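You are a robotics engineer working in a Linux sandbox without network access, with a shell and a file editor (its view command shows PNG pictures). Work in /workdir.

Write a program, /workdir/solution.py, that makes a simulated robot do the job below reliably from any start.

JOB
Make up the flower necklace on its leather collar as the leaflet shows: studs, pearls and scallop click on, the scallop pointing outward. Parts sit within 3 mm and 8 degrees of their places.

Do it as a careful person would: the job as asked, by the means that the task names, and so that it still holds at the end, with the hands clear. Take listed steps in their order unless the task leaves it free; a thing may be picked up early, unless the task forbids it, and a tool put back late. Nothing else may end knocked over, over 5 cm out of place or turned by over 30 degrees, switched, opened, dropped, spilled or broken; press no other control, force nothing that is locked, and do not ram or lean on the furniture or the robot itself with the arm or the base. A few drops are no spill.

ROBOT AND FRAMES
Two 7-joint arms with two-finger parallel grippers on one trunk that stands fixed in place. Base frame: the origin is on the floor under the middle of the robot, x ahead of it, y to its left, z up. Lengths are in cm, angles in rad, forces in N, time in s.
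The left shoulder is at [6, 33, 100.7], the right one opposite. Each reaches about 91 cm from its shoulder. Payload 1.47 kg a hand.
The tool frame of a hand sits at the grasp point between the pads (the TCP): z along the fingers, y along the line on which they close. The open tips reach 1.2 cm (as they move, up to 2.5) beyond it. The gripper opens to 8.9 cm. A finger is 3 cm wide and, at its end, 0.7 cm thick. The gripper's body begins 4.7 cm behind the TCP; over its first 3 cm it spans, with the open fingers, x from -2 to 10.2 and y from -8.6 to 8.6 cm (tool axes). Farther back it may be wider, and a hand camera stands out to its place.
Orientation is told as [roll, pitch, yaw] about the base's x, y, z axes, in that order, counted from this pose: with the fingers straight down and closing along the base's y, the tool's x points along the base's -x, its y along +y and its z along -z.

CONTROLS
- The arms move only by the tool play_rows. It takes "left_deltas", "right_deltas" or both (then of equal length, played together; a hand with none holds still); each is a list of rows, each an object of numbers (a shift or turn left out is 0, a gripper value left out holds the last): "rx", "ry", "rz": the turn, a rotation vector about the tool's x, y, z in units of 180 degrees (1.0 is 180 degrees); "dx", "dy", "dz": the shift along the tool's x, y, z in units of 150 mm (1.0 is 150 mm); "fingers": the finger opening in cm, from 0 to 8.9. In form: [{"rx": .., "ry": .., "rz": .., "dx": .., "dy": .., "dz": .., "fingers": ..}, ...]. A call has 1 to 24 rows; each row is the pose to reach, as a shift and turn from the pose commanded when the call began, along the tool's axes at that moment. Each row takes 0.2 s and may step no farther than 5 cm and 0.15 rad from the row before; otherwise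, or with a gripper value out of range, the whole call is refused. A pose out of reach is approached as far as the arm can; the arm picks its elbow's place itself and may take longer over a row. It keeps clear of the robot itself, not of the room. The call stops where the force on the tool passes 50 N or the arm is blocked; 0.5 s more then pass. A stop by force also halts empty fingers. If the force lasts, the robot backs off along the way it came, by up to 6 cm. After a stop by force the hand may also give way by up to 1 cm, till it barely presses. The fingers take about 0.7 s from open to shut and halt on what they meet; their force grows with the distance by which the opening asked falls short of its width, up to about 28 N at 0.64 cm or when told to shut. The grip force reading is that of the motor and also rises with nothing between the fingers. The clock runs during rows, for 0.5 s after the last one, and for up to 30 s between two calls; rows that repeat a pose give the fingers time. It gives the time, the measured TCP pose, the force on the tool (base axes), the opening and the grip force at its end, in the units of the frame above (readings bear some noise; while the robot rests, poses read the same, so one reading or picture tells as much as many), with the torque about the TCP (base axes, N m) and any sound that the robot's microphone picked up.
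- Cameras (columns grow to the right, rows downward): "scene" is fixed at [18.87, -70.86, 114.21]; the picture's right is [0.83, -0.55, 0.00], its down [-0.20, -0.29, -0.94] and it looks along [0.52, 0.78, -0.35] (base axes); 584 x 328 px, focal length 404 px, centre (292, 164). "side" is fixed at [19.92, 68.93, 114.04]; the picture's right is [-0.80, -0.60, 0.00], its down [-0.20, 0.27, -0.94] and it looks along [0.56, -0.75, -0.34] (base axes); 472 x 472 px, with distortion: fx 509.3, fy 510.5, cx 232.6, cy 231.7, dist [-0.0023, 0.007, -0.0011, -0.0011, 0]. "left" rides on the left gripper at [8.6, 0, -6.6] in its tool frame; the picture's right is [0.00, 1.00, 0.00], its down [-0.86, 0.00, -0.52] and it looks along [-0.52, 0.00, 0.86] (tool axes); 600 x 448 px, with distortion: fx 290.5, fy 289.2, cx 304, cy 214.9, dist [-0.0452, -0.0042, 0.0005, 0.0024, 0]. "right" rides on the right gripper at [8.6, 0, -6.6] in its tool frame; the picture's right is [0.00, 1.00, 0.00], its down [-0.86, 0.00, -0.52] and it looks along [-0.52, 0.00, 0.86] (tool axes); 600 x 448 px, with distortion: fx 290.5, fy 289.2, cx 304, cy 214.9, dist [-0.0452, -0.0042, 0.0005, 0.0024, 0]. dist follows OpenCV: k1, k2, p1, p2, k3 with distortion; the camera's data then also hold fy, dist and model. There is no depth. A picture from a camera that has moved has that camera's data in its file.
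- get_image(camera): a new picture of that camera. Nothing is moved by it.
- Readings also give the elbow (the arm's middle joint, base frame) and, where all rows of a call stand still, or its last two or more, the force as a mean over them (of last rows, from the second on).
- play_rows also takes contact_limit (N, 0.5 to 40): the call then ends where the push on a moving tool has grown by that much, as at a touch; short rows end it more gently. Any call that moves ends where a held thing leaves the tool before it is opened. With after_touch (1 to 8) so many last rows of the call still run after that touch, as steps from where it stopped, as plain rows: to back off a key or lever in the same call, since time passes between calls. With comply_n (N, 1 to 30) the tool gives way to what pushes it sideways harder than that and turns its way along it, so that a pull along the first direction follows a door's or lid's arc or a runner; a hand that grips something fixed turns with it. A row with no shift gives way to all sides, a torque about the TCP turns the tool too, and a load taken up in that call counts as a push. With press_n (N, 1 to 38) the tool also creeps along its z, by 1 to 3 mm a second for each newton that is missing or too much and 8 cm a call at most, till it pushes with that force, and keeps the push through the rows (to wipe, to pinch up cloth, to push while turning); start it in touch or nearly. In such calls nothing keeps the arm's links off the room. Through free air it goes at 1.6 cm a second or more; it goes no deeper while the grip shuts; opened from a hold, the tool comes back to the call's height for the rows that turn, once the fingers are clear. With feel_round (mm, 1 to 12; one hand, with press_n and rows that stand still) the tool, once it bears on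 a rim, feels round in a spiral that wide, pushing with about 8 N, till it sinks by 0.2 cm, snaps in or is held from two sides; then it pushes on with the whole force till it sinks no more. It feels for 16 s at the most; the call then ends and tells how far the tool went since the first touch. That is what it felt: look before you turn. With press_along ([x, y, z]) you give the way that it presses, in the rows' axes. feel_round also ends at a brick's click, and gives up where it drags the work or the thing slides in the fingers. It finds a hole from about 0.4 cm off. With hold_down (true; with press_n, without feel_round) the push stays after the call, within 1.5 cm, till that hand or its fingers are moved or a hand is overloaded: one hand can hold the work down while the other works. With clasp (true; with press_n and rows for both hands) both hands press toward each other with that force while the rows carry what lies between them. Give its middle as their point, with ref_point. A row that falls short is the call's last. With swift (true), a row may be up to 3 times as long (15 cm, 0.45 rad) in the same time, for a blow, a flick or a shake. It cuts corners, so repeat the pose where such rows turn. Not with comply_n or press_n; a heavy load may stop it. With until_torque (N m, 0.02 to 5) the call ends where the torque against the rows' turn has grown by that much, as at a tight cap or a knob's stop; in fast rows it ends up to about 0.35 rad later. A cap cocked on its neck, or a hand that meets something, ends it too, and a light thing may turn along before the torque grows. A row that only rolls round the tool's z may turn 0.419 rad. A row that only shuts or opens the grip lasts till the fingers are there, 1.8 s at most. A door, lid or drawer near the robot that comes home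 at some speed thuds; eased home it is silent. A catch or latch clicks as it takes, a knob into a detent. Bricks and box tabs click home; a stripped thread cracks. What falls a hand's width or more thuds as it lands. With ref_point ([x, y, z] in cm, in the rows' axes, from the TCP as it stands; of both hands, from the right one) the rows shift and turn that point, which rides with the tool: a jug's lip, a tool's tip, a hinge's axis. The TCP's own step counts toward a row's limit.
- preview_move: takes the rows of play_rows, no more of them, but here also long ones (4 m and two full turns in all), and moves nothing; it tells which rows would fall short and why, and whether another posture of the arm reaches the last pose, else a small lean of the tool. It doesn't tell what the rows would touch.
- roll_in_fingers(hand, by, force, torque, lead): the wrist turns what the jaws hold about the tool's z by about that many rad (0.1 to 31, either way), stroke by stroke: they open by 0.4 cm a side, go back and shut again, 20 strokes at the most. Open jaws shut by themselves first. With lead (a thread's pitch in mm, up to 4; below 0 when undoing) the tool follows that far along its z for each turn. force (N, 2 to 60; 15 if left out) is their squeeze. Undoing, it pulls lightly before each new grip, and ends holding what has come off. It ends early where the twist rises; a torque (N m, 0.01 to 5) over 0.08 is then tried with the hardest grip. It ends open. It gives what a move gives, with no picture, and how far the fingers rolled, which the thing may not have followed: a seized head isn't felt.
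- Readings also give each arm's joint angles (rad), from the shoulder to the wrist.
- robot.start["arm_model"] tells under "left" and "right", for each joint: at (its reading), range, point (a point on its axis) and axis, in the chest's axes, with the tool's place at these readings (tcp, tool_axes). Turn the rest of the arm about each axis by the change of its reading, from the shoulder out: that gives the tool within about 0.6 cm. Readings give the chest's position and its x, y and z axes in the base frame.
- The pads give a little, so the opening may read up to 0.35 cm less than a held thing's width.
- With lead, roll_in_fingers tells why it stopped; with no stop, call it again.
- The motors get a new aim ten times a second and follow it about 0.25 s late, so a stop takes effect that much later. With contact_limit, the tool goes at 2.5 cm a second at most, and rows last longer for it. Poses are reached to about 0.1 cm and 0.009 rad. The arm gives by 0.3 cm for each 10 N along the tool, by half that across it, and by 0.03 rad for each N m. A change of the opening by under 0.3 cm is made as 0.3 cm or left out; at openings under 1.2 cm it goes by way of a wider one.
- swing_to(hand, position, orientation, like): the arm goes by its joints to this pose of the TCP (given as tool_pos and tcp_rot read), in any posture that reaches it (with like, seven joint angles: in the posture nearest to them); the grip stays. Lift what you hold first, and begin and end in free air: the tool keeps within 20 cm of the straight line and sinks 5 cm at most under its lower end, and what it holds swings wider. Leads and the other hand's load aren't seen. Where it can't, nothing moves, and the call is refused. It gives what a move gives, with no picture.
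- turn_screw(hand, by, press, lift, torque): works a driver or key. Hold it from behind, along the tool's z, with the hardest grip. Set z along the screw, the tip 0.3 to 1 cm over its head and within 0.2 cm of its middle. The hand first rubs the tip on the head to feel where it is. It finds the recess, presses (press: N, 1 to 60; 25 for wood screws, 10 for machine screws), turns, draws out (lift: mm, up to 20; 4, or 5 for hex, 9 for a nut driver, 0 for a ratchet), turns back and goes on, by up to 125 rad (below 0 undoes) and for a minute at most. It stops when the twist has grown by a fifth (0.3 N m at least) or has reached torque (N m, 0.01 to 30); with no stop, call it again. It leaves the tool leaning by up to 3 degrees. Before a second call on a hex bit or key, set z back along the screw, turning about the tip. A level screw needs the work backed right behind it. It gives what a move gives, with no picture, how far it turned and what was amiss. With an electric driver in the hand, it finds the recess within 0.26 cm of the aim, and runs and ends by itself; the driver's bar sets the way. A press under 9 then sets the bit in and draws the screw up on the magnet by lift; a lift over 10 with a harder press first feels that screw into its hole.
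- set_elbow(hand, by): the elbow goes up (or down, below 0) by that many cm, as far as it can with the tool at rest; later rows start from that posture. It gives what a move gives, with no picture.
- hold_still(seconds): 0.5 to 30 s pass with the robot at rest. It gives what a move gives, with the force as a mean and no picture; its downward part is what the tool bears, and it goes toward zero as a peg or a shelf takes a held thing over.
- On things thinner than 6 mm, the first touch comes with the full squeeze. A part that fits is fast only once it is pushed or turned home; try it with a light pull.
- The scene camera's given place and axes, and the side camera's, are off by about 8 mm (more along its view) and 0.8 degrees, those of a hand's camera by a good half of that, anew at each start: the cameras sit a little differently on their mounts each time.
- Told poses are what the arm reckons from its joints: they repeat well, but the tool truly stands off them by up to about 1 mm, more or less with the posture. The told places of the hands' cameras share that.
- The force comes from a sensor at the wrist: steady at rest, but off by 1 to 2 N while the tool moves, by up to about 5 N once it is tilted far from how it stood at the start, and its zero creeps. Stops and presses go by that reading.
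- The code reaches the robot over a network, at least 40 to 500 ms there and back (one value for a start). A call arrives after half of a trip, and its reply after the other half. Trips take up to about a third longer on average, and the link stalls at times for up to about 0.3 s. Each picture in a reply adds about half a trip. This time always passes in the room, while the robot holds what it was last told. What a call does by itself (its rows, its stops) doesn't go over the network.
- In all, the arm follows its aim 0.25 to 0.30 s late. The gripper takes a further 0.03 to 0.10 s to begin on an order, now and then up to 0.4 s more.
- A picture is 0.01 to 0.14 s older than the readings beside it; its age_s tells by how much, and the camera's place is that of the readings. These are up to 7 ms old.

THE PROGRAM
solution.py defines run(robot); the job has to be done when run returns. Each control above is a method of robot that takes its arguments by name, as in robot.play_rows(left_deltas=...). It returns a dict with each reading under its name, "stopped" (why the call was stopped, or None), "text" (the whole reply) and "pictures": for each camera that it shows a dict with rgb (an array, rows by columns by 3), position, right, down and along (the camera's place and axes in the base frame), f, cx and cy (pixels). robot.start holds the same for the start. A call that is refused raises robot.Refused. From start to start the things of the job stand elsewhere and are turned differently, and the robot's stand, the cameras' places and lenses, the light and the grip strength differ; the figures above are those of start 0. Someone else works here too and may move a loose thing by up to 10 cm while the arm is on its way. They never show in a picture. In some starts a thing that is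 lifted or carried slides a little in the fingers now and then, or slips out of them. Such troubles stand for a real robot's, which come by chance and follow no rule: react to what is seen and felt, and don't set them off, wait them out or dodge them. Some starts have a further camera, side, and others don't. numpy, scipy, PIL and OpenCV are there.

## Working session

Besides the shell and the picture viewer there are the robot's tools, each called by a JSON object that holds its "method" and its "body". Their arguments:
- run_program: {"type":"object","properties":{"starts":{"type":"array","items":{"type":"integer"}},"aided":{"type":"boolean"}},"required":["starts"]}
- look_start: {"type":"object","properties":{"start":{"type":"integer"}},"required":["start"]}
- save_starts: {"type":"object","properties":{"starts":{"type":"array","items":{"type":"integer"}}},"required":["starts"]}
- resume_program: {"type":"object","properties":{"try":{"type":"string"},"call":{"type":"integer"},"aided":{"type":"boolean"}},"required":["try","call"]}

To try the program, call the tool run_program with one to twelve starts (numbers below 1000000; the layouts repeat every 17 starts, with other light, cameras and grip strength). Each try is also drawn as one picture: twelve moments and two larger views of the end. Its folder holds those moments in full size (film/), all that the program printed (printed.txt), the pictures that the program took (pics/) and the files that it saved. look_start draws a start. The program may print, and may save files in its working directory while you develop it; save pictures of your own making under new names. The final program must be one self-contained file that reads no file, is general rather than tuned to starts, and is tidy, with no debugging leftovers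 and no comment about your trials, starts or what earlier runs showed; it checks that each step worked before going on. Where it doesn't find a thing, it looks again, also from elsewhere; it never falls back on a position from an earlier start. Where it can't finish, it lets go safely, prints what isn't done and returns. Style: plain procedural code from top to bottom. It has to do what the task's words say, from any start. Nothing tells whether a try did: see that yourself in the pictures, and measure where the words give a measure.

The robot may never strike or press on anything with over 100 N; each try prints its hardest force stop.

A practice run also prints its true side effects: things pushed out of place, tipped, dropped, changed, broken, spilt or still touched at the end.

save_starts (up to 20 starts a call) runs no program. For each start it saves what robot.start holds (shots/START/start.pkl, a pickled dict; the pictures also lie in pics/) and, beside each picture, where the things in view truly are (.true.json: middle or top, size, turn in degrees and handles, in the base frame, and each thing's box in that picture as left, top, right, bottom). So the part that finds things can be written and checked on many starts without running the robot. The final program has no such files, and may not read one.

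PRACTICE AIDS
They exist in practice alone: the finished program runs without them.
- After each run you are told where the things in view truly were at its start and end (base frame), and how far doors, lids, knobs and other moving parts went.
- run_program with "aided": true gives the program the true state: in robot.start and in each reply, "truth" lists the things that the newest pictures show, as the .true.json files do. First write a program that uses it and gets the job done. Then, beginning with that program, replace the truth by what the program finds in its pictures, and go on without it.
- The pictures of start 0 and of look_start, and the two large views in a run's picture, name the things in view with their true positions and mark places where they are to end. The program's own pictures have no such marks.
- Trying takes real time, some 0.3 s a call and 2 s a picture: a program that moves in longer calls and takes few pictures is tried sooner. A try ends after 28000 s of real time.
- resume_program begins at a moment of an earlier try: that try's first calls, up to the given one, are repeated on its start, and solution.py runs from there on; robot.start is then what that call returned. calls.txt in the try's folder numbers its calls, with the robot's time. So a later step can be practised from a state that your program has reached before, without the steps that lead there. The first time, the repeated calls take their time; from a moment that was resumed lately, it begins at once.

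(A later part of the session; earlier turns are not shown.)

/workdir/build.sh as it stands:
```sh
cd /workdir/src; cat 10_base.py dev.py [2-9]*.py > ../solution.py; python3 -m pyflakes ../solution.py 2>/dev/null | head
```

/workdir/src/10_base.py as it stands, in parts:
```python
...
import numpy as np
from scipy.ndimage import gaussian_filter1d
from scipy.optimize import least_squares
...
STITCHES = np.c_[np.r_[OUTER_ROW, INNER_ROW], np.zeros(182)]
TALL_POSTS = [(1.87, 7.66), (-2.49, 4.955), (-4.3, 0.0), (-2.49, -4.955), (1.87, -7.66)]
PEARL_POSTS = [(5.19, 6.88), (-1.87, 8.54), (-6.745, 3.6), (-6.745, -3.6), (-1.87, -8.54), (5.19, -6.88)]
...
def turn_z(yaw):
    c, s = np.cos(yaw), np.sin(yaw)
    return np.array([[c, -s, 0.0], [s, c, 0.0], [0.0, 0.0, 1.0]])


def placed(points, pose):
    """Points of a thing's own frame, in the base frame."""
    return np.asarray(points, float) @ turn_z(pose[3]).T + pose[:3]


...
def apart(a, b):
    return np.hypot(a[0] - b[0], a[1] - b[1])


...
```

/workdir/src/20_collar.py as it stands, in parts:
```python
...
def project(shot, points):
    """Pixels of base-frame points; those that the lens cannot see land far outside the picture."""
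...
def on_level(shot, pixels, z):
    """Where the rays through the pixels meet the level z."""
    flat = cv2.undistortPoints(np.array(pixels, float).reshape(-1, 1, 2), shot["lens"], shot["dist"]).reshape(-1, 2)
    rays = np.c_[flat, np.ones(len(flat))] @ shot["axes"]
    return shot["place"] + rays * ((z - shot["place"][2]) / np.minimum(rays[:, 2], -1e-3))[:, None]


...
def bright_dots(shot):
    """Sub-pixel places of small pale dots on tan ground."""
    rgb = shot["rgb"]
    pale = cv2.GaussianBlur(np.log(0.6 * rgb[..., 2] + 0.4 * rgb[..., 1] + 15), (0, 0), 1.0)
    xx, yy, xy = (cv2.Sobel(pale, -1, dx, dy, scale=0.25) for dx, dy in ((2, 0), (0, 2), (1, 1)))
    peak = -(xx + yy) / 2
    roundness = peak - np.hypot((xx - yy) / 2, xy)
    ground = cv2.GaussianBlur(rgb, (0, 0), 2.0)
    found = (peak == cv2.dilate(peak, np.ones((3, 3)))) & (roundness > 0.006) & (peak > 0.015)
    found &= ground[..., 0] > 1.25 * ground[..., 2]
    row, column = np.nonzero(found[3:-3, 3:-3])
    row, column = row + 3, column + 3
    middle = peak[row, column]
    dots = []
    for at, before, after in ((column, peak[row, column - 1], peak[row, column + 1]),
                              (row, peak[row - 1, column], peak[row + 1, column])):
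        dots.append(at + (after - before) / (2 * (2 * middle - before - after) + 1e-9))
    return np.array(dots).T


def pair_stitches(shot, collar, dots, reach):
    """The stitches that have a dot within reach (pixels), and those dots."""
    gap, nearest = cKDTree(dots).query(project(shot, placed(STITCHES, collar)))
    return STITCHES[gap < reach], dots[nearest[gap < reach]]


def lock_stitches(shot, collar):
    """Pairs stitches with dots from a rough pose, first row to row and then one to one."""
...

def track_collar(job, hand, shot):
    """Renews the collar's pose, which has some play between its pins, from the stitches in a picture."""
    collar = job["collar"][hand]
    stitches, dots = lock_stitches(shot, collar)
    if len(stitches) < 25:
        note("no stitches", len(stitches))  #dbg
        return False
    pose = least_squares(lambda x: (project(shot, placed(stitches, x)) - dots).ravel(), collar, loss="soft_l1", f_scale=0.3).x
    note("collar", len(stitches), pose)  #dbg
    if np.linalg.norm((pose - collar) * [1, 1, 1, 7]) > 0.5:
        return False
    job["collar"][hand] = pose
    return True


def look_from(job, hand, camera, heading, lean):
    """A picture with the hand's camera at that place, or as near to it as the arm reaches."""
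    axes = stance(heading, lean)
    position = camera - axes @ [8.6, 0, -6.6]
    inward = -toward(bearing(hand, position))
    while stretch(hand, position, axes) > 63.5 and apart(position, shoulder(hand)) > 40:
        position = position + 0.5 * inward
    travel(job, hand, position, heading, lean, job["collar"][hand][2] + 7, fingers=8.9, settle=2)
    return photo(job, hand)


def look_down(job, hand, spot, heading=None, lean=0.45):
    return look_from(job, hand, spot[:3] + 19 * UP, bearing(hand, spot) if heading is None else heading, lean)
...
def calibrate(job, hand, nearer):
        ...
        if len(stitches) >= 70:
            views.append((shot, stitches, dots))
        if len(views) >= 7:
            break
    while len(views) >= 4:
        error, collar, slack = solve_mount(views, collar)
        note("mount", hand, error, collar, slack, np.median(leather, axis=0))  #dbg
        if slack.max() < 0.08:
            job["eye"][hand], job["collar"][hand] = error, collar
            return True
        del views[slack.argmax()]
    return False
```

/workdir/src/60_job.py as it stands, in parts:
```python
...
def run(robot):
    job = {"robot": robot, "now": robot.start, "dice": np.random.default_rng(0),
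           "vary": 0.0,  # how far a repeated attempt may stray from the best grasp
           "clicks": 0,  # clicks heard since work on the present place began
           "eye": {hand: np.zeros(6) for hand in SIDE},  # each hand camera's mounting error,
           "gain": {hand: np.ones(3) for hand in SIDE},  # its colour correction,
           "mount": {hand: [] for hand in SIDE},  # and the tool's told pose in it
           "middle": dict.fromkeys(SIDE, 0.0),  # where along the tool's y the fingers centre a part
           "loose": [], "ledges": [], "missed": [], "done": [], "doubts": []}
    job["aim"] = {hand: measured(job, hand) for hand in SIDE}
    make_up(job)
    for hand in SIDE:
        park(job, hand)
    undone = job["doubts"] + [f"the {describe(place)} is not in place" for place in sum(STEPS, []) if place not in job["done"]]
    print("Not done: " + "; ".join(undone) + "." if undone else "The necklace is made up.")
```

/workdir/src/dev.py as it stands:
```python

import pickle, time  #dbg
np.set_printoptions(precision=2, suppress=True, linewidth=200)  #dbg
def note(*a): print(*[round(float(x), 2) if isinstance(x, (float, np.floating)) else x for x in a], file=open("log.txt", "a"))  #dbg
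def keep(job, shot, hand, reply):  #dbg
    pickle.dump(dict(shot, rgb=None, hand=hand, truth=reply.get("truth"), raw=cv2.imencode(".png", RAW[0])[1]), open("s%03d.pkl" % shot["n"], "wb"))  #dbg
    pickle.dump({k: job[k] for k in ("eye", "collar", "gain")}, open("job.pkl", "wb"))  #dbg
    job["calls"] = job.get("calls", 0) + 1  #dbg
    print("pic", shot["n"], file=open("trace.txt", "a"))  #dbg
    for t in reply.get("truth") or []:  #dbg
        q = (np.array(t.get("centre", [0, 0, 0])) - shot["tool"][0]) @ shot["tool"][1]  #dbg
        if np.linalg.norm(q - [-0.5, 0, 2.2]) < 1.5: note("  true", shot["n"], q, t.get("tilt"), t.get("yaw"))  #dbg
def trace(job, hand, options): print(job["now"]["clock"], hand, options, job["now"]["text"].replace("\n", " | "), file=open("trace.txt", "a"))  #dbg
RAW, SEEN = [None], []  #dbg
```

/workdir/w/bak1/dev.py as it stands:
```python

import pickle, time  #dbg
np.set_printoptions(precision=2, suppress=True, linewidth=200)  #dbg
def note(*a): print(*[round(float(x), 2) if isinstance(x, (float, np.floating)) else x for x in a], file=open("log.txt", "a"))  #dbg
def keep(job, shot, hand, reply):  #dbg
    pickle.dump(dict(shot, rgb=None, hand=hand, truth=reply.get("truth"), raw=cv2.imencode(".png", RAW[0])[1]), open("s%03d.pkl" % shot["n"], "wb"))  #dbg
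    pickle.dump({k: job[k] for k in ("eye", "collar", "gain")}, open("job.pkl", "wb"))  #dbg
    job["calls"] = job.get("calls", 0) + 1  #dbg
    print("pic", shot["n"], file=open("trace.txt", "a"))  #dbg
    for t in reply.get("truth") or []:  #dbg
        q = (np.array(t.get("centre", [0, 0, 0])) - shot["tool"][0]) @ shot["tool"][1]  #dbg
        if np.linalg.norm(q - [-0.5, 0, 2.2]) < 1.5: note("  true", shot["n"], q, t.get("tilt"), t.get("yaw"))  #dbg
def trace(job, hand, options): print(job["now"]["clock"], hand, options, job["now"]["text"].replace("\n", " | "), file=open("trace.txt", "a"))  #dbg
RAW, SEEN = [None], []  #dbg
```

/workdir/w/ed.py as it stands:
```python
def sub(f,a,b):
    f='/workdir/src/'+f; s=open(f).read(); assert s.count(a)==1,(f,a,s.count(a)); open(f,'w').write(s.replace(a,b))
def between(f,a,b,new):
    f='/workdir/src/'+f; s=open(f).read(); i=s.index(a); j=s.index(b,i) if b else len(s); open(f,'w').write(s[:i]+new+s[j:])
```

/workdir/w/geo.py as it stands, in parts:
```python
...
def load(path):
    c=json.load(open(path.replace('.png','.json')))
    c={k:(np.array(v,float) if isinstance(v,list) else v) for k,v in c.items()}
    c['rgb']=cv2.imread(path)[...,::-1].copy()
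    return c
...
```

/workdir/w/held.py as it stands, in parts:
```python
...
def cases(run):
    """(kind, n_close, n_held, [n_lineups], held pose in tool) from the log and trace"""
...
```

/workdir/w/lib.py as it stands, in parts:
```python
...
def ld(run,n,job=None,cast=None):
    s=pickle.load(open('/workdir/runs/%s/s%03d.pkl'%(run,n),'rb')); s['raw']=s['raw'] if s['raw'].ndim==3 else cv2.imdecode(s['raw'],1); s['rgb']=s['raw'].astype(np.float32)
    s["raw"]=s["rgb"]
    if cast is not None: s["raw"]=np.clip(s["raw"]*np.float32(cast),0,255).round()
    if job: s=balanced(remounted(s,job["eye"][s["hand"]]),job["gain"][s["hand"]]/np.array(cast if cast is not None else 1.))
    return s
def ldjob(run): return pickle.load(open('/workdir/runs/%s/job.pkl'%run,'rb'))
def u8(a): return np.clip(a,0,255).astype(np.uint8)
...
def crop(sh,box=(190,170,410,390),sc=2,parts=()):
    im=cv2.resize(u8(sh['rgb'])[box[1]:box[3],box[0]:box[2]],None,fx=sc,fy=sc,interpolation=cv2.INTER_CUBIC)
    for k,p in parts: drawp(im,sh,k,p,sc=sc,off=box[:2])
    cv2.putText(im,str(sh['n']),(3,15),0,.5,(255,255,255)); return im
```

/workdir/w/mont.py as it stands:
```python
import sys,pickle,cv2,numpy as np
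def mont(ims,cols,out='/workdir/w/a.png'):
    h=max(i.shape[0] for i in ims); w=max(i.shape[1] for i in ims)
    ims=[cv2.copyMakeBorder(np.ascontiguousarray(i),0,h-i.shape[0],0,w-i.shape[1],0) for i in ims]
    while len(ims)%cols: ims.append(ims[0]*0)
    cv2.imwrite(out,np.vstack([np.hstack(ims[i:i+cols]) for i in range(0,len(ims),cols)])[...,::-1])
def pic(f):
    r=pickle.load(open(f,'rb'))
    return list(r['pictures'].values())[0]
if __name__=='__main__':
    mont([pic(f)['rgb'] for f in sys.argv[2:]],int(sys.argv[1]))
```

View /workdir/runs/016_start1103/film.png

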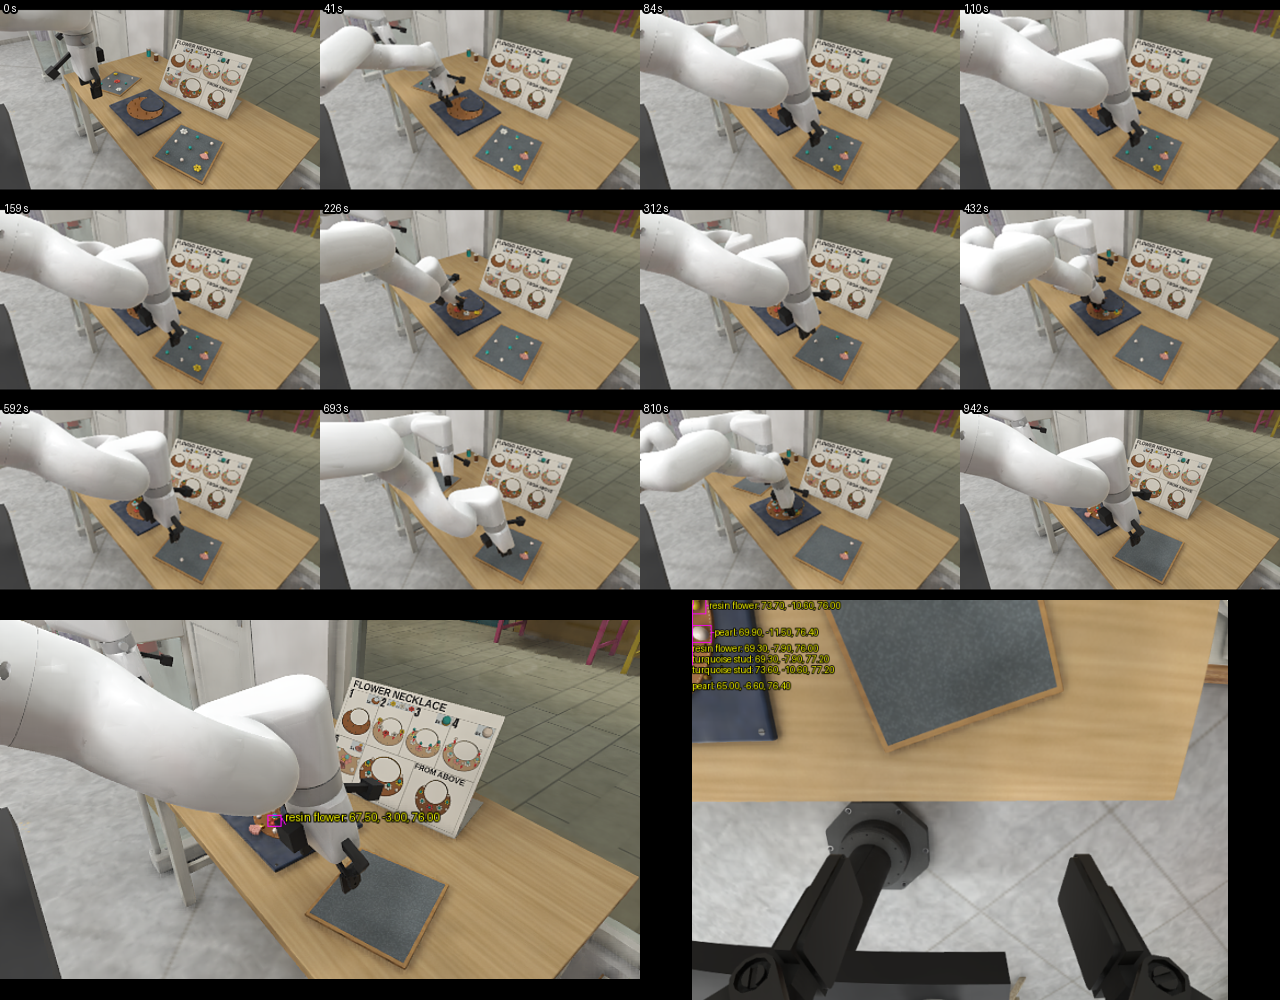

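```bash
cd /workdir; python3 - <<'E'
import re,glob,pickle,numpy as np
np.set_printoptions(precision=2,suppress=True,linewidth=200)
st=pickle.load(open('shots/1103/start.pkl','rb'))
for h in ('left','right'): print(h,[np.round(j['range'],2).tolist() for j in st['arm_model'][h]['joints']] if 'joints' in st['arm_model'][h] else st['arm_model'][h].keys())
for f in sorted(glob.glob('runs/01[26]*/trace.txt')):
    L=[l for l in open(f) if 'joint angles' in l]
    out=f.split('/')[1]
    for h in ('left','right'):
        J=np.array([eval(re.search(h+r'_joint angles: (\[[^\]]*\])',l)[1]) for l in L])
        out+='  %s j0 %s min %s max %s'%(h[0],J[0,:3].round(1),J[20:,:3].min(0).round(1),J[20:,:3].max(0).round(1))
    print(out)
import collections
c=collections.Counter()
for f in sorted(glob.glob('runs/01[26]*/trace.txt')):
    for l in open(f):
        if 'chest axes' in l:
            t=l.split('chest axes')[1].split('|',1)
            if len(t)>1: c[re.sub(r'[-\d.]+','#',t[1].strip())[:260]]+=1
for k,v in c.most_common(): print(v,k)
E
```

```text
left dict_keys(['at', 'range', 'point', 'axis', 'slides', 'tcp', 'tool_axes'])
right dict_keys(['at', 'range', 'point', 'axis', 'slides', 'tcp', 'tool_axes'])
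012_start11  l j0 [ 0.7 -0.3 -0.3] min [ 0.  -0.1 -0.6] max [0.8 1.1 0.4]  r j0 [ 1.  -0.2 -0.4] min [-0.2 -0.1 -0.5] max [1.  1.1 0.3]
012_start12  l j0 [ 0.7 -0.3 -0.2] min [-0.1 -0.1 -0.8] max [1.  1.1 0.4]  r j0 [-0.2  0.1 -0.5] min [-0.3 -0.1 -0.5] max [1.  1.1 0.7]
012_start13  l j0 [ 0.7 -0.4 -0.3] min [-0.6 -0.1 -0.7] max [0.8 1.1 0.6]  r j0 [ 0.9 -0.3 -0.2] min [-1.9 -0.2  0.1] max [0.4 0.9 1.8]
012_start14  l j0 [ 0.7 -0.3 -0.2] min [-0.  -0.1 -0.6] max [0.8 1.1 0.6]  r j0 [-0.2  0.1 -0.5] min [-0.6 -0.1 -0.4] max [0.8 1.2 1. ]
012_start15  l j0 [ 1.1 -0.6 -0.6] min [ 0.2 -0.1 -1. ] max [1.  1.2 0.1]  r j0 [ 1.5 -0.4 -0.9] min [-0.5 -0.1 -0.7] max [1.1 1.1 0.3]
012_start16  l j0 [ 0.7 -0.3 -0.3] min [-0.9 -0.1 -0.8] max [0.9 1.2 0.8]  r j0 [ 1.5 -0.4 -0.9] min [-0.6 -0.1 -0.8] max [1.2 1.1 0.5]
016_start1100  l j0 [ 0.7 -0.2 -0.2] min [-0.1 -0.1 -0.7] max [0.8 1.1 0.6]  r j0 [ 1.4 -0.5 -0.8] min [-0.2 -0.1 -0.5] max [1.  1.1 0.4]
016_start1101  l j0 [ 0.6 -0.4 -0.3] min [-0.  -0.  -0.6] max [0.8 1.1 0.5]  r j0 [-0.2  0.1 -0.5] min [-0.3 -0.1 -0.5] max [1.  1.1 0.7]
016_start1102  l j0 [ 1.5 -0.5 -1.2] min [ 0.  -0.1 -1.1] max [1.3 1.2 0.3]  r j0 [ 1.4 -0.4 -0.9] min [-0.  -0.1 -0.5] max [0.9 1.1 0.2]
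016_start1103  l j0 [ 2.  -1.  -1.4] min [ 1.7 -1.7 -1.8] max [ 3.1 -1.2 -1.2]  r j0 [ 1.5 -0.3 -0.9] min [-0.1 -0.1 -1. ] max [1.2 1.1 0.3]
016_start1104  l j0 [ 0.6 -0.4 -0.3] min [-0.1 -0.1 -0.5] max [0.8 1.1 0.6]  r j0 [ 0.8 -0.2 -0.3] min [-0.5 -0.1 -0.6] max [1.1 1.1 0.5]
016_start1105  l j0 [ 0.6 -0.4 -0.3] min [-0.1 -0.1 -0.7] max [0.8 1.1 0.6]  r j0 [-0.6  0.1 -0.1] min [-0.8 -0.1 -0.4] max [0.9 1.2 0.9]
016_start1106  l j0 [ 0.7 -0.3 -0.2] min [-0.1 -0.1 -0.6] max [0.8 1.1 0.6]  r j0 [-0.7  0.1 -0.1] min [-0.7 -0.1 -0.5] max [1.  1.2 0.8]
016_start1107  l j0 [-0.7 -0.3 -0.1] min [-0.2 -0.1 -0.3] max [0.7 1.1 0.6]  r j0 [-0.4  0.1 -0.4] min [-0.5 -0.1 -0.5] max [1.  1.1 0.8]
016_start13  l j0 [ 0.7 -0.4 -0.3] min [-0.1 -0.1 -0.7] max [0.8 1.1 0.5]  r j0 [ 0.9 -0.3 -0.2] min [-0.6 -0.1 -0.4] max [0.6 1.2 0.8]
016_start88  l j0 [ 0.6 -0.4 -0.3] min [-0.1 -0.2 -1.3] max [1.2 1.2 0.2]  r j0 [-0.7  0.1 -0.1] min [-0.8 -0.1 -0.4] max [0.9 1.1 0.7]
407 stopped in row # (right hand): the force on the tool changed by as much as was asked; the commanded pose now lies on the row's line, as far along as the tool got
340 stopped in row # (left hand): the force on the tool changed by as much as was asked; the commanded pose now lies on the row's line, as far along as the tool got
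96 heard: snap | stopped in row # (right hand): the force on the tool changed by as much as was asked; the commanded pose now lies on the row's line, as far along as the tool got
96 stops so far: #, the hardest at # N
77 heard: snap | stopped in row # (left hand): the force on the tool changed by as much as was asked; the commanded pose now lies on the row's line, as far along as the tool got
17 stops so far: #, the hardest at # N | stopped in row # (right hand): the force on the tool changed by as much as was asked; the commanded pose now lies on the row's line, as far along as the tool got
5 stops so far: #, the hardest at # N | stopped in row # (right hand): the force on the tool passed its limit at # N (the readings are from after the stop); the commanded pose is now the measured one
4 stopped in row # (right hand): the force on the tool changed by as much as was asked (hand on the other arm); the commanded pose now lies on the row's line, as far along as the tool got
1 stopped in row # (left hand): the held thing left the tool; the commanded pose is now the measured one
1 stopped in row # (left hand): the force on the tool changed by as much as was asked (hand on the other arm); the commanded pose now lies on the row's line, as far along as the tool got
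```

```bash
cd /workdir; python3 - <<'E'
import re,pickle,numpy as np
st=pickle.load(open('shots/1103/start.pkl','rb'))
for h in ('left','right'): print(np.round(st['arm_model'][h]['range'],2).tolist())
for l in open('runs/016_start1103/trace.txt'):
    if l.startswith('pic'): continue
    t=float(l.split()[0])
    if (t<8 or 366<t<380) and l.split()[1]=='left':
        g=lambda k: re.search(k+r': (\[[^\]]*\])',l)[1]
        print(t,g('left_tool_pos'),g('left_tcp_rot'),g('left_joint angles'),l.split('chest axes')[1].split('|',1)[1:], [x for x in l.split('|') if 'short' in x or 'reach' in x])
print('start poses')
import os
seen=set()
for d in sorted(os.listdir('shots'),key=int):
    st=pickle.load(open('shots/%s/start.pkl'%d,'rb'))
    for h in ('left','right'):
        j=np.array(st[h+'_joint angles']); p=np.array(st[h+'_tool_pos'])
        key=(h,)+tuple((j[:3]/0.8).round())+tuple((p/15).round())
        if key not in seen: seen.add(key); print(d,h,p.round(),np.round(st[h+'_tcp_rot'],1),j.round(1))
l=[l for l in open('runs/016_start1100/trace.txt') if 'joint' in l][-1]; print([x for x in l.split('|') if 'joint angles' in x or 'tool_pos' in x or 'tcp_rot' in x])
E
```

```text
[[-3.05, 3.05], [-2.02, 2.06], [-3.05, 3.05], [-0.05, 3.16], [-3.05, 3.05], [-1.66, 3.11], [-3.05, 3.05]]
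[[-3.05, 3.05], [-2.02, 2.06], [-3.05, 3.05], [-0.05, 3.16], [-3.05, 3.05], [-1.66, 3.11], [-3.05, 3.05]]
366.9 [69.44, 1.84, 81.5] [0.0, 0.071, 2.69] [3.061, -1.477, -1.581, 0.965, -1.517, 1.552, 0.435] [] []
369.4 [69.46, 1.8, 80.41] [0.0, 0.071, 2.69] [3.061, -1.491, -1.592, 0.969, -1.524, 1.536, 0.436] [" stopped in row 9 (left hand): the force on the tool changed by as much as was asked; the commanded pose now lies on the row's line, as far along as the tool got\n"] []
373.2 [69.36, 1.87, 80.28] [0.0, 0.078, 2.685] [3.042, -1.489, -1.599, 1.0, -1.522, 1.52, 0.443] [" heard: snap | stopped in row 16 (left hand): the force on the tool changed by as much as was asked; the commanded pose now lies on the row's line, as far along as the tool got\n"] []
374.6 [69.34, 1.84, 82.69] [-0.004, 0.071, 2.683] [3.063, -1.452, -1.585, 0.965, -1.497, 1.564, 0.429] [] []
375.4 [69.39, 2.03, 83.58] [-0.003, 0.069, 2.684] [3.063, -1.438, -1.58, 0.96, -1.489, 1.576, 0.424] [] [' left hand out of reach, approached as far as the arm can: row 1 (row 1: joint 1 at its end (1 is at the shoulder); short by 1.8 cm and 0.0 rad) ']
376.2 [69.35, 2.14, 84.81] [-0.003, 0.069, 2.684] [3.065, -1.421, -1.573, 0.949, -1.478, 1.593, 0.421] [] [' left hand out of reach, approached as far as the arm can: row 1 (row 1: joint 1 at its end (1 is at the shoulder); short by 1.8 cm and 0.0 rad) ']
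start poses
0 left [ 43.  17. 103.] [ 0. -0.  0.] [ 0.7 -0.3 -0.3  2.1 -0.1  1.3 -2.7]
0 right [ 44. -13. 104.] [ 0.  0. -0.] [ 0.8 -0.2 -0.3  2.  -0.   1.3 -2.6]
1 left [ 34.  61. 109.] [0. 0. 0.] [-0.9 -0.3  0.1  1.9  0.   1.5  2.3]
1 right [ 57. -25.  99.] [0. 0. 0.] [-1.   0.7  1.5  1.8 -0.7  1.4 -2.5]
2 left [ 42.  19. 108.] [0. 0. 0.] [ 1.1 -0.4 -0.6  2.  -0.2  1.5 -2.6]
2 right [ 44. -14. 105.] [ 0. -0.  0.] [ 1.  -0.2 -0.5  2.  -0.1  1.3 -2.6]
3 right [ 45. -67. 103.] [0. 0. 0.] [-0.2  0.1 -0.5  1.7  0.1  1.3  2.4]
4 left [ 47.  25. 103.] [0. 0. 0.] [ 1.3 -0.4 -1.   2.1 -0.3  1.3 -2.7]
5 right [ 44. -15. 106.] [ 0. -0. -0.] [ 1.5 -0.3 -0.9  2.  -0.3  1.4 -2.4]
6 right [ 43. -16. 107.] [ 0. -0.  0.] [ 1.5 -0.4 -0.9  2.  -0.3  1.4 -2.4]
8 left [ 40.  23. 109.] [ 0.  0. -0.] [ 0.6 -0.4 -0.3  2.1 -0.1  1.5 -2.7]
8 right [ 52. -20.  99.] [ 0. -0. -0.] [-1.2  0.5  1.7  1.9 -0.5  1.3 -2.5]
10 right [ 45. -67. 101.] [0. 0. 0.] [-0.7  0.1 -0.1  1.8  0.   1.3  2.4]
15 left [ 39.  25. 107.] [0. 0. 0.] [ 1.1 -0.6 -0.6  2.2 -0.4  1.5 -2.5]
88 left [ 41.  22. 104.] [ 0.  0. -0.] [ 0.6 -0.4 -0.3  2.2 -0.1  1.3 -2.7]
303 right [ 45. -67. 103.] [0. 0. 0.] [-0.4  0.1 -0.4  1.7  0.1  1.3  2.4]
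1102 left [47. 25. 99.] [ 0. -0.  0.] [ 1.5 -0.5 -1.2  2.1 -0.5  1.3 -2.5]
1103 left [58. 32. 98.] [0. 0. 0.] [ 2.  -1.  -1.4  1.7 -1.   1.7 -2.5]
1119 right [ 37. -13. 109.] [ 0.  0. -0.] [ 1.  -0.4 -0.4  2.1 -0.1  1.5 -2.4]
1121 left [ 43.  16. 102.] [0. 0. 0.] [ 1.3 -0.3 -0.8  2.1 -0.2  1.3 -2.5]
1138 left [ 41.  21. 109.] [-0.  0. -0.] [ 0.9 -0.4 -0.5  2.  -0.2  1.5 -2.6]
812345 right [ 56. -21.  99.] [0. 0. 0.] [-1.   0.7  1.6  1.8 -0.7  1.4 -2.4]
[' left_tool_pos: [55.02, 37.99, 96.02] ', ' left_tcp_rot: [0.001, 0.199, 3.141] ', ' left_joint angles: [-0.044, -0.049, -0.066, 2.176, 0.028, 0.819, -0.126] ', ' right_tool_pos: [54.82, -37.93, 96.06] ', ' right_tcp_rot: [0.002, 0.206, 3.142] ', ' right_joint angles: [0.236, -0.065, -0.337, 2.19, -0.003, 0.806, -0.101] ']
```

```bash
cd /workdir/w; awk '/===== \(.pearl., \(-1.87, -8.54/{f=1} f' ../runs/016_start13/log.txt | grep -v -E "^(loose|plan)" | cut -c1-130 | sed -n '12,60p'; python3 -c "
from lib import *
ims=[]
job=ldjob('016_start13')
for n in (97,98,99,100,101,102,103,104,105,106,110,111,112,113,114):
    s=ld('016_start13',n,job); ims.append(crop(s,(200,150,410,380),1.7))
mont(ims,5)
"
```

```text
collar 72 [71.71 -2.88 75.65  0.  ]
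sits pearl [0.11 0.08 0.05] 0.0
press 0.32 0.02 touch -0.01 [ 0.7 -0.2  0.5]
pressed 0 26.0 [-0.54 -0.35  2.8 ] [-0.03  0.01 -0.01]
pressed 0 40.0 [-0.16 -0.47  3.1 ] [ 0.06  0.01 -0.02]
collar 147 [71.75 -2.92 75.68  0.01]
press 0.32 0.02 touch -0.01 [ 0.6 -0.2  0.8]
pressed 0 40.0 [ 0.19 -0.06  2.7 ] [ 0.04  0.02 -0.01]
pressed 0 50.0 [-0.82 -0.26  4.  ] [ 0.2  -0.02 -0.04]
collar 146 [71.75 -2.93 75.67  0.01]
press 0.32 0.02 touch -0.01 [0.1 0.  0.4]
pressed 0 50.0 [-0.44 -0.38  3.1 ] [ 0.04  0.02 -0.03]
collar 151 [71.77 -2.9  75.7   0.01]
===== ('pearl', (5.19, -6.88, 0.0, 0.0), 0.55) 0 842.9
at [ 59.1  -33.06  74.83  -0.  ] 1.0 -0.76
touch True 0.1 [ 0.3 -1.7 -0.2]
grip 1.36 27.7 [ 0.7 -1.4 -0.2] -0.02
  true 117 [-0.83  0.04  2.23] 0 -90.0
held [-1.18 -0.01  2.73  0.  ] [-0.01 -0.02 -0.01 -0.  ] 0.91
  true 118 [-0.9  -0.02  2.18] 0 -25.0
collar 113 [71.71 -2.92 75.66  0.01]
line up 118 [-0.08 -0.03 -1.  ] slid 0.02 0.7 yaw 0.0
down 0.09 1 [1.2 1.4 0.8]
collar 130 [71.65 -3.07 75.63 -0.01]
sits pearl [-0.01 -0.06  0.05] 0.0
press 0.32 0.27 touch -0.04 [ 0.2 -0.3  0.5]
pressed 0 26.0 [ 0.   -0.95  1.7 ] [-0.02  0.02 -0.03]
pressed 0 40.0 [-0.6  -0.86  3.2 ] [ 0.11 -0.08 -0.05]
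collar 120 [71.69 -3.06 75.65 -0.01]
press 0.32 0.27 touch -0.07 [ 0.8 -0.4  0.5]
pressed 0 40.0 [-0.6  -0.86  2.9 ] [ 0.18 -0.11 -0.02]
pressed 0 50.0 [-0.19 -0.57  2.7 ] [ 0.46 -0.65 -0.24]
collar 97 [71.54 -2.95 75.66 -0.01]
collar 105 [71.54 -2.97 75.67 -0.01]
===== ('scallop', (-8.12, 0.0, 0.0, 3.141592653589793), 0.55) 0 922.6
===== ('scallop', (-8.12, 0.0, 0.0, 3.141592653589793), 0.55) 1 995.0
```

View /workdir/w/a.png

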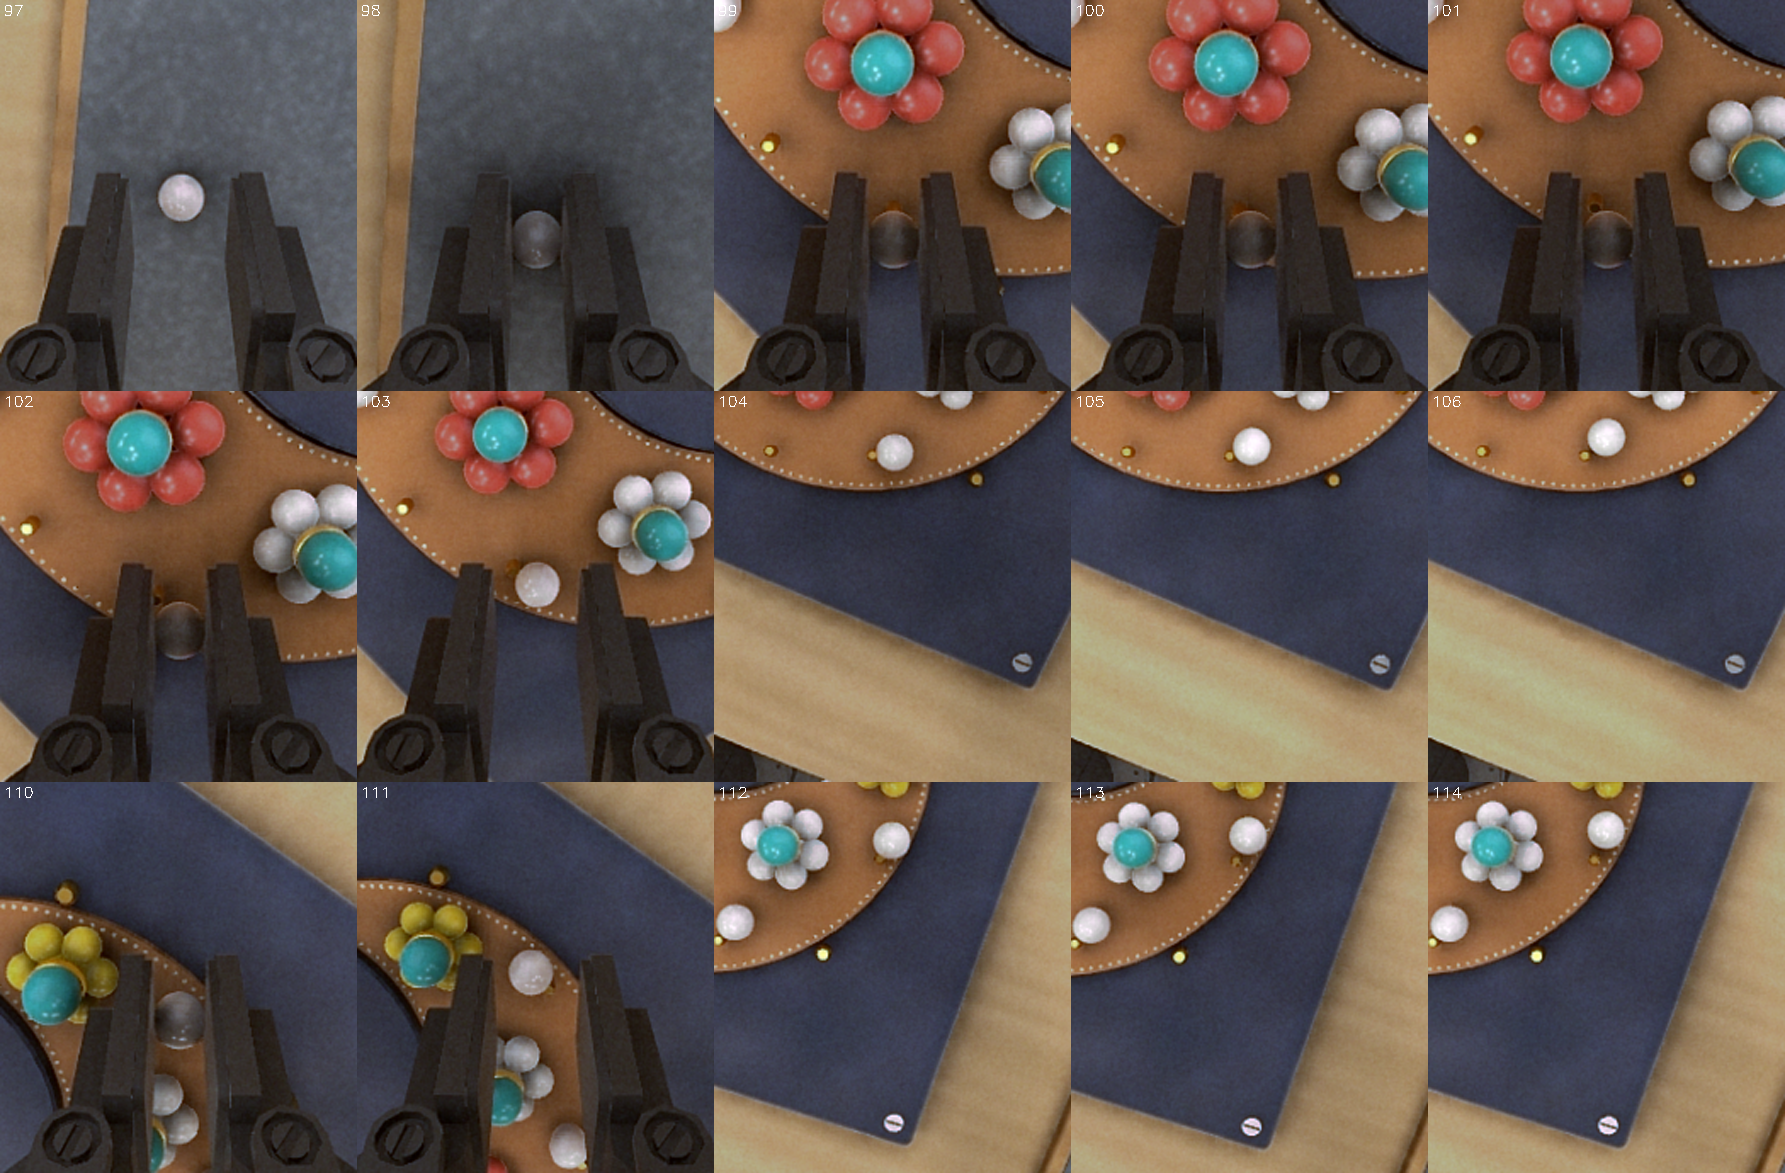

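```bash
cd /workdir/w; python3 - <<'E'
from lib import *
import re
job=ldjob('016_start13'); ims=[]
col=np.array([71.7,-2.95,75.63,0])
for n in (99,102,110):
    s=ld('016_start13',n,job); d=bright_dots(s); im=cv2.resize(u8(s['rgb']),None,fx=1.0,fy=1.0)
    for q in d: cv2.circle(im,(int(round(q[0])),int(round(q[1]))),2,(0,255,0),1)
    st,px=lock_stitches(s,col); print(n,len(d),len(st)); ims.append(im)
mont(ims,3)
for f in sorted(glob.glob('/workdir/runs/01[26]*/log.txt')):
    P=np.array([[int(m[1])]+[float(x) for x in m[2].split()] for m in re.finditer(r'^collar (\d+) \[([^\]]*)\]',open(f).read(),re.M)])
    print(f.split('/')[3],len(P),'no',open(f).read().count('no stitches'),P.min(0),P.max(0),(P[:,0]<60).sum())
E
```

```text
99 1343 45
102 1525 114
110 942 41
012_start11 36 no 0 [29.   71.58 -3.16 75.6  -0.02] [160.    71.8   -2.95  75.75  -0.  ] 3
012_start12 40 no 0 [43.   71.6  -3.22 75.58 -0.01] [158.    71.77  -3.    75.69   0.02] 2
012_start13 30 no 0 [52.   71.54 -3.12 75.59 -0.05] [157.    71.82  -2.96  75.8   -0.  ] 1
012_start14 37 no 0 [47.   71.57 -3.15 75.56 -0.02] [163.    71.81  -2.96  75.67  -0.  ] 4
012_start15 48 no 0 [29.   71.32 -3.22 75.25 -0.08] [157.    71.74  -2.96  75.62   0.02] 3
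012_start16 38 no 0 [33.   71.48 -3.09 75.62 -0.02] [155.    71.78  -2.91  75.72   0.01] 2
016_start1100 59 no 1 [43.   71.63 -3.1  75.66 -0.04] [163.    71.9   -2.96  75.75   0.01] 3
016_start1101 60 no 0 [49.   71.58 -3.08 75.54 -0.02] [160.    71.83  -2.91  75.77  -0.  ] 3
016_start1102 57 no 0 [51.   71.47 -3.15 75.67 -0.01] [158.    71.71  -2.98  75.73   0.01] 4
016_start1103 117 no 0 [44.   71.46 -3.08 75.55 -0.01] [159.    71.68  -2.85  75.69   0.01] 21
016_start1104 55 no 0 [41.   71.53 -3.12 75.47 -0.02] [158.    71.75  -2.93  75.64  -0.  ] 4
016_start1105 56 no 1 [46.   71.61 -3.15 75.58 -0.01] [157.    71.91  -2.9   75.7   -0.  ] 3
016_start1106 54 no 0 [44.   71.63 -3.09 75.62 -0.01] [160.    71.85  -2.92  75.75  -0.  ] 3
016_start1107 56 no 0 [30.   71.5  -3.16 75.53 -0.01] [156.    71.78  -2.94  75.64   0.01] 2
016_start13 56 no 1 [39.   71.54 -3.14 75.59 -0.01] [157.    71.79  -2.86  75.78   0.08] 4
016_start88 53 no 0 [42.   71.7  -3.16 75.63  0.  ] [159.    71.88  -2.93  75.71   0.01] 3
```

View /workdir/w/a.png

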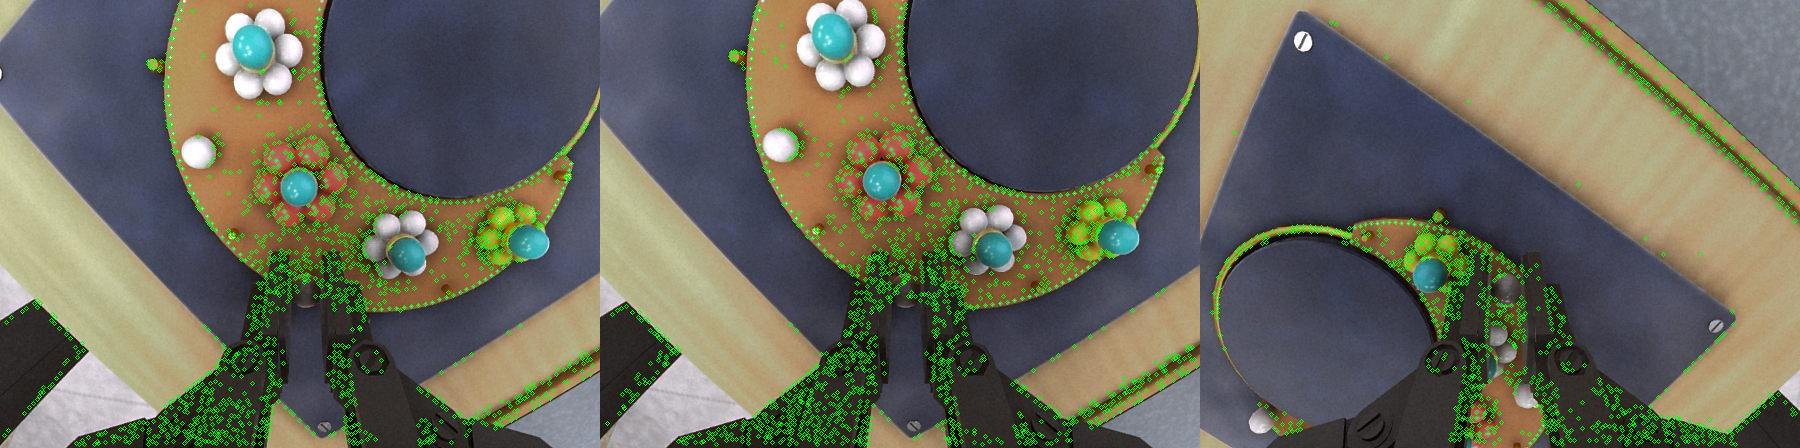

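```bash
cd /workdir/w; python3 - <<'E'
from held import *
def dots2(shot):
    rgb = shot["rgb"]
    pale = cv2.GaussianBlur(np.log(0.6 * rgb[..., 2] + 0.4 * rgb[..., 1] + 15), (0, 0), 1.0)
    xx, yy, xy = (cv2.Sobel(pale, -1, dx, dy, scale=0.25) for dx, dy in ((2, 0), (0, 2), (1, 1)))
    peak = -(xx + yy) / 2
    d=bright_dots(shot); i=d.round().astype(int); return d,peak[i[:,1],i[:,0]]
for run in ['016_start13','016_start1100','016_start1103','016_start88','016_start1105','012_start15','012_start11','012_start14']:
    job=ldjob(run); cs=cases(run)
    for n in (1,10,cs[1]['ups'][0],cs[-3]['ups'][0]):
        s=ld(run,n,job); col=job['collar'][s['hand']].copy(); col[3]=0
        d,p=dots2(s); st,px=lock_stitches(s,col)
        true=cKDTree(px).query(d)[0]<.01 if len(px) else np.zeros(len(d),bool)
        q=((on_level(s,d,col[2])-col[:3])@turn_z(col[3]))[:,:2]; g=cKDTree(STITCHES[:,:2]).query(q)[0]
        f=(g<1.0)&(g>.3)
        print(run[4:],n,len(d),'true',true.sum(),(100*np.percentile(p[true],[5,25,50,90])).round(),'false near',f.sum(),(100*np.percentile(p[f],[50,90])).round() if f.any() else '')
E
```

```text
start13 1 1072 true 165 [11. 13. 14. 18.] false near 65 [ 6. 20.]
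start13 10 493 true 176 [ 9. 11. 12. 15.] false near 29 [12. 22.]
start13 27 520 true 147 [10. 12. 13. 15.] false near 74 [ 7. 14.]
start13 99 1343 true 35 [ 3. 12. 14. 17.] false near 190 [ 3. 11.]
start1100 1 352 true 177 [ 6.  7.  8. 10.] false near 21 [10. 17.]
start1100 10 408 true 176 [ 7. 10. 11. 14.] false near 30 [11. 16.]
start1100 28 420 true 142 [ 9. 12. 13. 15.] false near 62 [ 5. 13.]
start1100 103 329 true 43 [ 8. 10. 11. 12.] false near 48 [ 5. 10.]
start1103 1 565 true 179 [6. 7. 8. 9.] false near 35 [ 7. 14.]
start1103 10 673 true 181 [5. 6. 7. 9.] false near 28 [ 8. 11.]
start1103 27 486 true 139 [ 6.  7.  8. 10.] false near 99 [4. 9.]
start1103 168 437 true 110 [ 3.  6.  7. 10.] false near 82 [4. 7.]
start88 1 403 true 178 [ 8. 10. 12. 15.] false near 26 [13. 18.]
start88 10 426 true 178 [ 6.  7.  9. 11.] false near 26 [10. 14.]
start88 27 441 true 137 [ 8.  9. 10. 12.] false near 61 [ 5. 11.]
start88 97 322 true 45 [10. 11. 13. 17.] false near 69 [ 6. 12.]
start1105 1 406 true 181 [ 7.  8. 10. 11.] false near 25 [ 9. 15.]
start1105 10 513 true 170 [ 9. 11. 12. 16.] false near 29 [14. 19.]
start1105 28 513 true 145 [10. 13. 14. 16.] false near 91 [ 6. 14.]Traceback (most recent call last):
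  File "<stdin>", line 16, in <module>
    return _quantile_unchecked(
        a, q, axis, out, overwrite_input, method, keepdims, weights)
    return _ureduce(a,
                    func=_quantile_ureduce_func,
    ...<5 lines>...
                    overwrite_input=overwrite_input,
                    method=method)
    r = func(a, **kwargs)
    result = _quantile(arr,
                       quantiles=q,
    ...<2 lines>...
                       out=out,
                       weights=wgt)
    slices_having_nans = np.isnan(arr[-1, ...])
                                  ~~~^^^^^^^^^
IndexError: index -1 is out of bounds for axis 0 with size 0
```

```bash
cd /workdir/w; python3 - <<'E'
from ed import *
sub('10_base.py','import gaussian_filter1d','import gaussian_filter, gaussian_filter1d')
sub('20_collar.py','''    row, column = np.nonzero(found[3:-3, 3:-3])
''','''    found &= peak > 0.3 * np.sort(peak[found])[-100:].min(initial=1.0)
    row, column = np.nonzero(found[3:-3, 3:-3])
''')
between('20_collar.py','def track_collar','def look_from','''def track_collar(job, hand, shot):
    """Renews the collar's pose, which has some play between its pins, from the stitches in a picture."""
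    home, last, dots = job["home"][hand], job["collar"][hand], bright_dots(shot)
    if len(dots) < 25:
        return
    points, best = on_level(shot, dots, last[2])[:, :2], (-1.0, last)
    x, y = home[:2, None, None] + np.mgrid[-20:21, -20:21] * 0.02
    for yaw in home[3] + np.arange(-7, 8) * 0.004:  # each pair of a dot and a stitch votes for a shift
        shifts = (points[:, None] - placed(STITCHES, np.r_[home[:3], yaw])[:, :2]).reshape(-1, 2)
        votes = gaussian_filter(np.histogram2d(*shifts[abs(shifts).max(axis=1) < 0.41].T, 41, [(-0.41, 0.41)] * 2)[0], 2.0)
        votes *= np.exp(-2 * ((x - last[0]) ** 2 + (y - last[1]) ** 2 + (7 * (yaw - last[3])) ** 2))
        if votes.max() > best[0]:
            best = (votes.max(), np.array([x.flat[votes.argmax()], y.flat[votes.argmax()], last[2], yaw]))
    pose = best[1]
    for reach in (2.0, 1.3, 1.0):
        stitches, pixels = pair_stitches(shot, pose, dots, reach)
        if len(stitches) < 25:
            note("no stitches", len(stitches))  #dbg
            return
        pose = least_squares(lambda x: np.r_[(project(shot, placed(stitches, x)) - pixels).ravel(), 3 * (x[2] - home[2])],
                             pose, loss="soft_l1", f_scale=0.3).x
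    note("collar", len(stitches), pose[:3], "%.3f" % pose[3])  #dbg
    if apart(pose, home) < 0.5 and abs(pose[3] - home[3]) < 0.032:
        job["collar"][hand] = pose


''')
sub('20_collar.py','job["eye"][hand], job["collar"][hand] = error, collar','job["eye"][hand], job["collar"][hand], job["home"][hand] = error, collar, collar')
sub('60_job.py','''           "loose": [],''','''           "home": {},  # the collar's first pose, as each hand sees it
           "loose": [],''')
sub('dev.py','("eye", "collar", "gain")','("eye", "collar", "gain", "home")')
E
cat > ev2.py <<'E'
from held import *
import lib,time
def work(run):
    job=ldjob(run); txt=open('/workdir/runs/%s/log.txt'%run).read()
    if 'home' not in job:
        job['home']={m[1]:np.array(m[2].split(),float) for m in re.finditer(r'^mount (\w+) \[[^\]]*\] \[([^\]]*)\]',txt,re.M)}
    job['collar']=dict(job['home']); rec=[]; lib.note=lambda *a: rec.append(a); E=[];N=[];t0=time.time()
    for c in cases(run):
        for n in c['ups']+[c['ups'][-1]+1]:
            s=ld(run,n,job); rec.clear(); track_collar(job,s['hand'],s); col=job['collar'][s['hand']]
            N.append(rec[0][1] if rec else 0)
            posts=placed(np.c_[np.array(TALL_POSTS+PEARL_POSTS),np.zeros(11)],col)
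            T=np.array([t['centre'][:2] for t in s['truth'] if abs(t['centre'][2]-(76.0 if t['size'][0]>2 else 76.3))<.05 and apart(t['centre'],col)<12 and min(apart(t['centre'],p) for p in posts)<.7 and apart(t['centre'],s['tool'][0])>3]+[[0,0]])[:-1]
            if len(T)>=2:
                e=np.array([posts[np.argmin([apart(t,p) for p in posts]),:2]-t for t in T]); E.append((round(float(np.linalg.norm(e,axis=1).mean()),2),n,N[-1]))
    print(run,'n',sorted(N)[:5],'err med',np.median([e[0] for e in E]),sorted(E)[-3:],'%.2fs'%((time.time()-t0)/len(N)))
for r in sys.argv[1:]: work(r)
E
(python3 ev2.py 016_start13 016_start1100 016_start1103 016_start1105 012_start13 016_start88> e1.txt & python3 ev2.py 012_start15 012_start11 012_start14 012_start16 016_start1107 016_start1101 > e2.txt; wait); cat e1.txt e2.txt
```

```text
016_start13 n [45, 50, 64, 73, 100] err med 0.08 [(0.15, 89, 45), (0.15, 90, 64), (0.16, 67, 128)] 0.11s
016_start1100 n [44, 49, 53, 58, 96] err med 0.08 [(0.11, 77, 154), (0.11, 98, 115), (0.11, 113, 143)] 0.08s
016_start1103 n [45, 46, 47, 48, 50] err med 0.11 [(0.19, 112, 53), (0.2, 90, 55), (0.2, 114, 50)] 0.08s
016_start1105 n [46, 49, 50, 60, 64] err med 0.13 [(0.17, 92, 117), (0.18, 56, 155), (0.18, 93, 126)] 0.08s
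012_start13 n [0, 0, 12, 30, 53] err med 0.135 [(0.43, 104, 61), (0.43, 119, 60), (0.44, 117, 56)] 0.09s
016_start88 n [44, 47, 59, 68, 96] err med 0.07 [(0.11, 97, 47), (0.12, 67, 155), (0.15, 82, 44)] 0.08s
012_start15 n [43, 46, 57, 58, 91] err med 0.08 [(0.24, 79, 110), (0.27, 61, 117), (0.27, 80, 141)] 0.08s
012_start11 n [46, 47, 53, 62, 73] err med 0.08 [(0.19, 58, 121), (0.19, 79, 46), (0.21, 59, 146)] 0.08s
012_start14 n [47, 49, 50, 63, 67] err med 0.09 [(0.12, 50, 120), (0.13, 38, 156), (0.13, 51, 147)] 0.08s
012_start16 n [47, 56, 63, 81, 86] err med 0.07 [(0.09, 119, 56), (0.1, 59, 119), (0.12, 134, 47)] 0.09s
016_start1107 n [43, 55, 69, 70, 95] err med 0.05 [(0.1, 104, 95), (0.11, 33, 153), (0.11, 84, 70)] 0.10s
016_start1101 n [49, 50, 55, 75, 93] err med 0.09 [(0.16, 38, 158), (0.19, 37, 158), (0.2, 39, 159)] 0.08s
```

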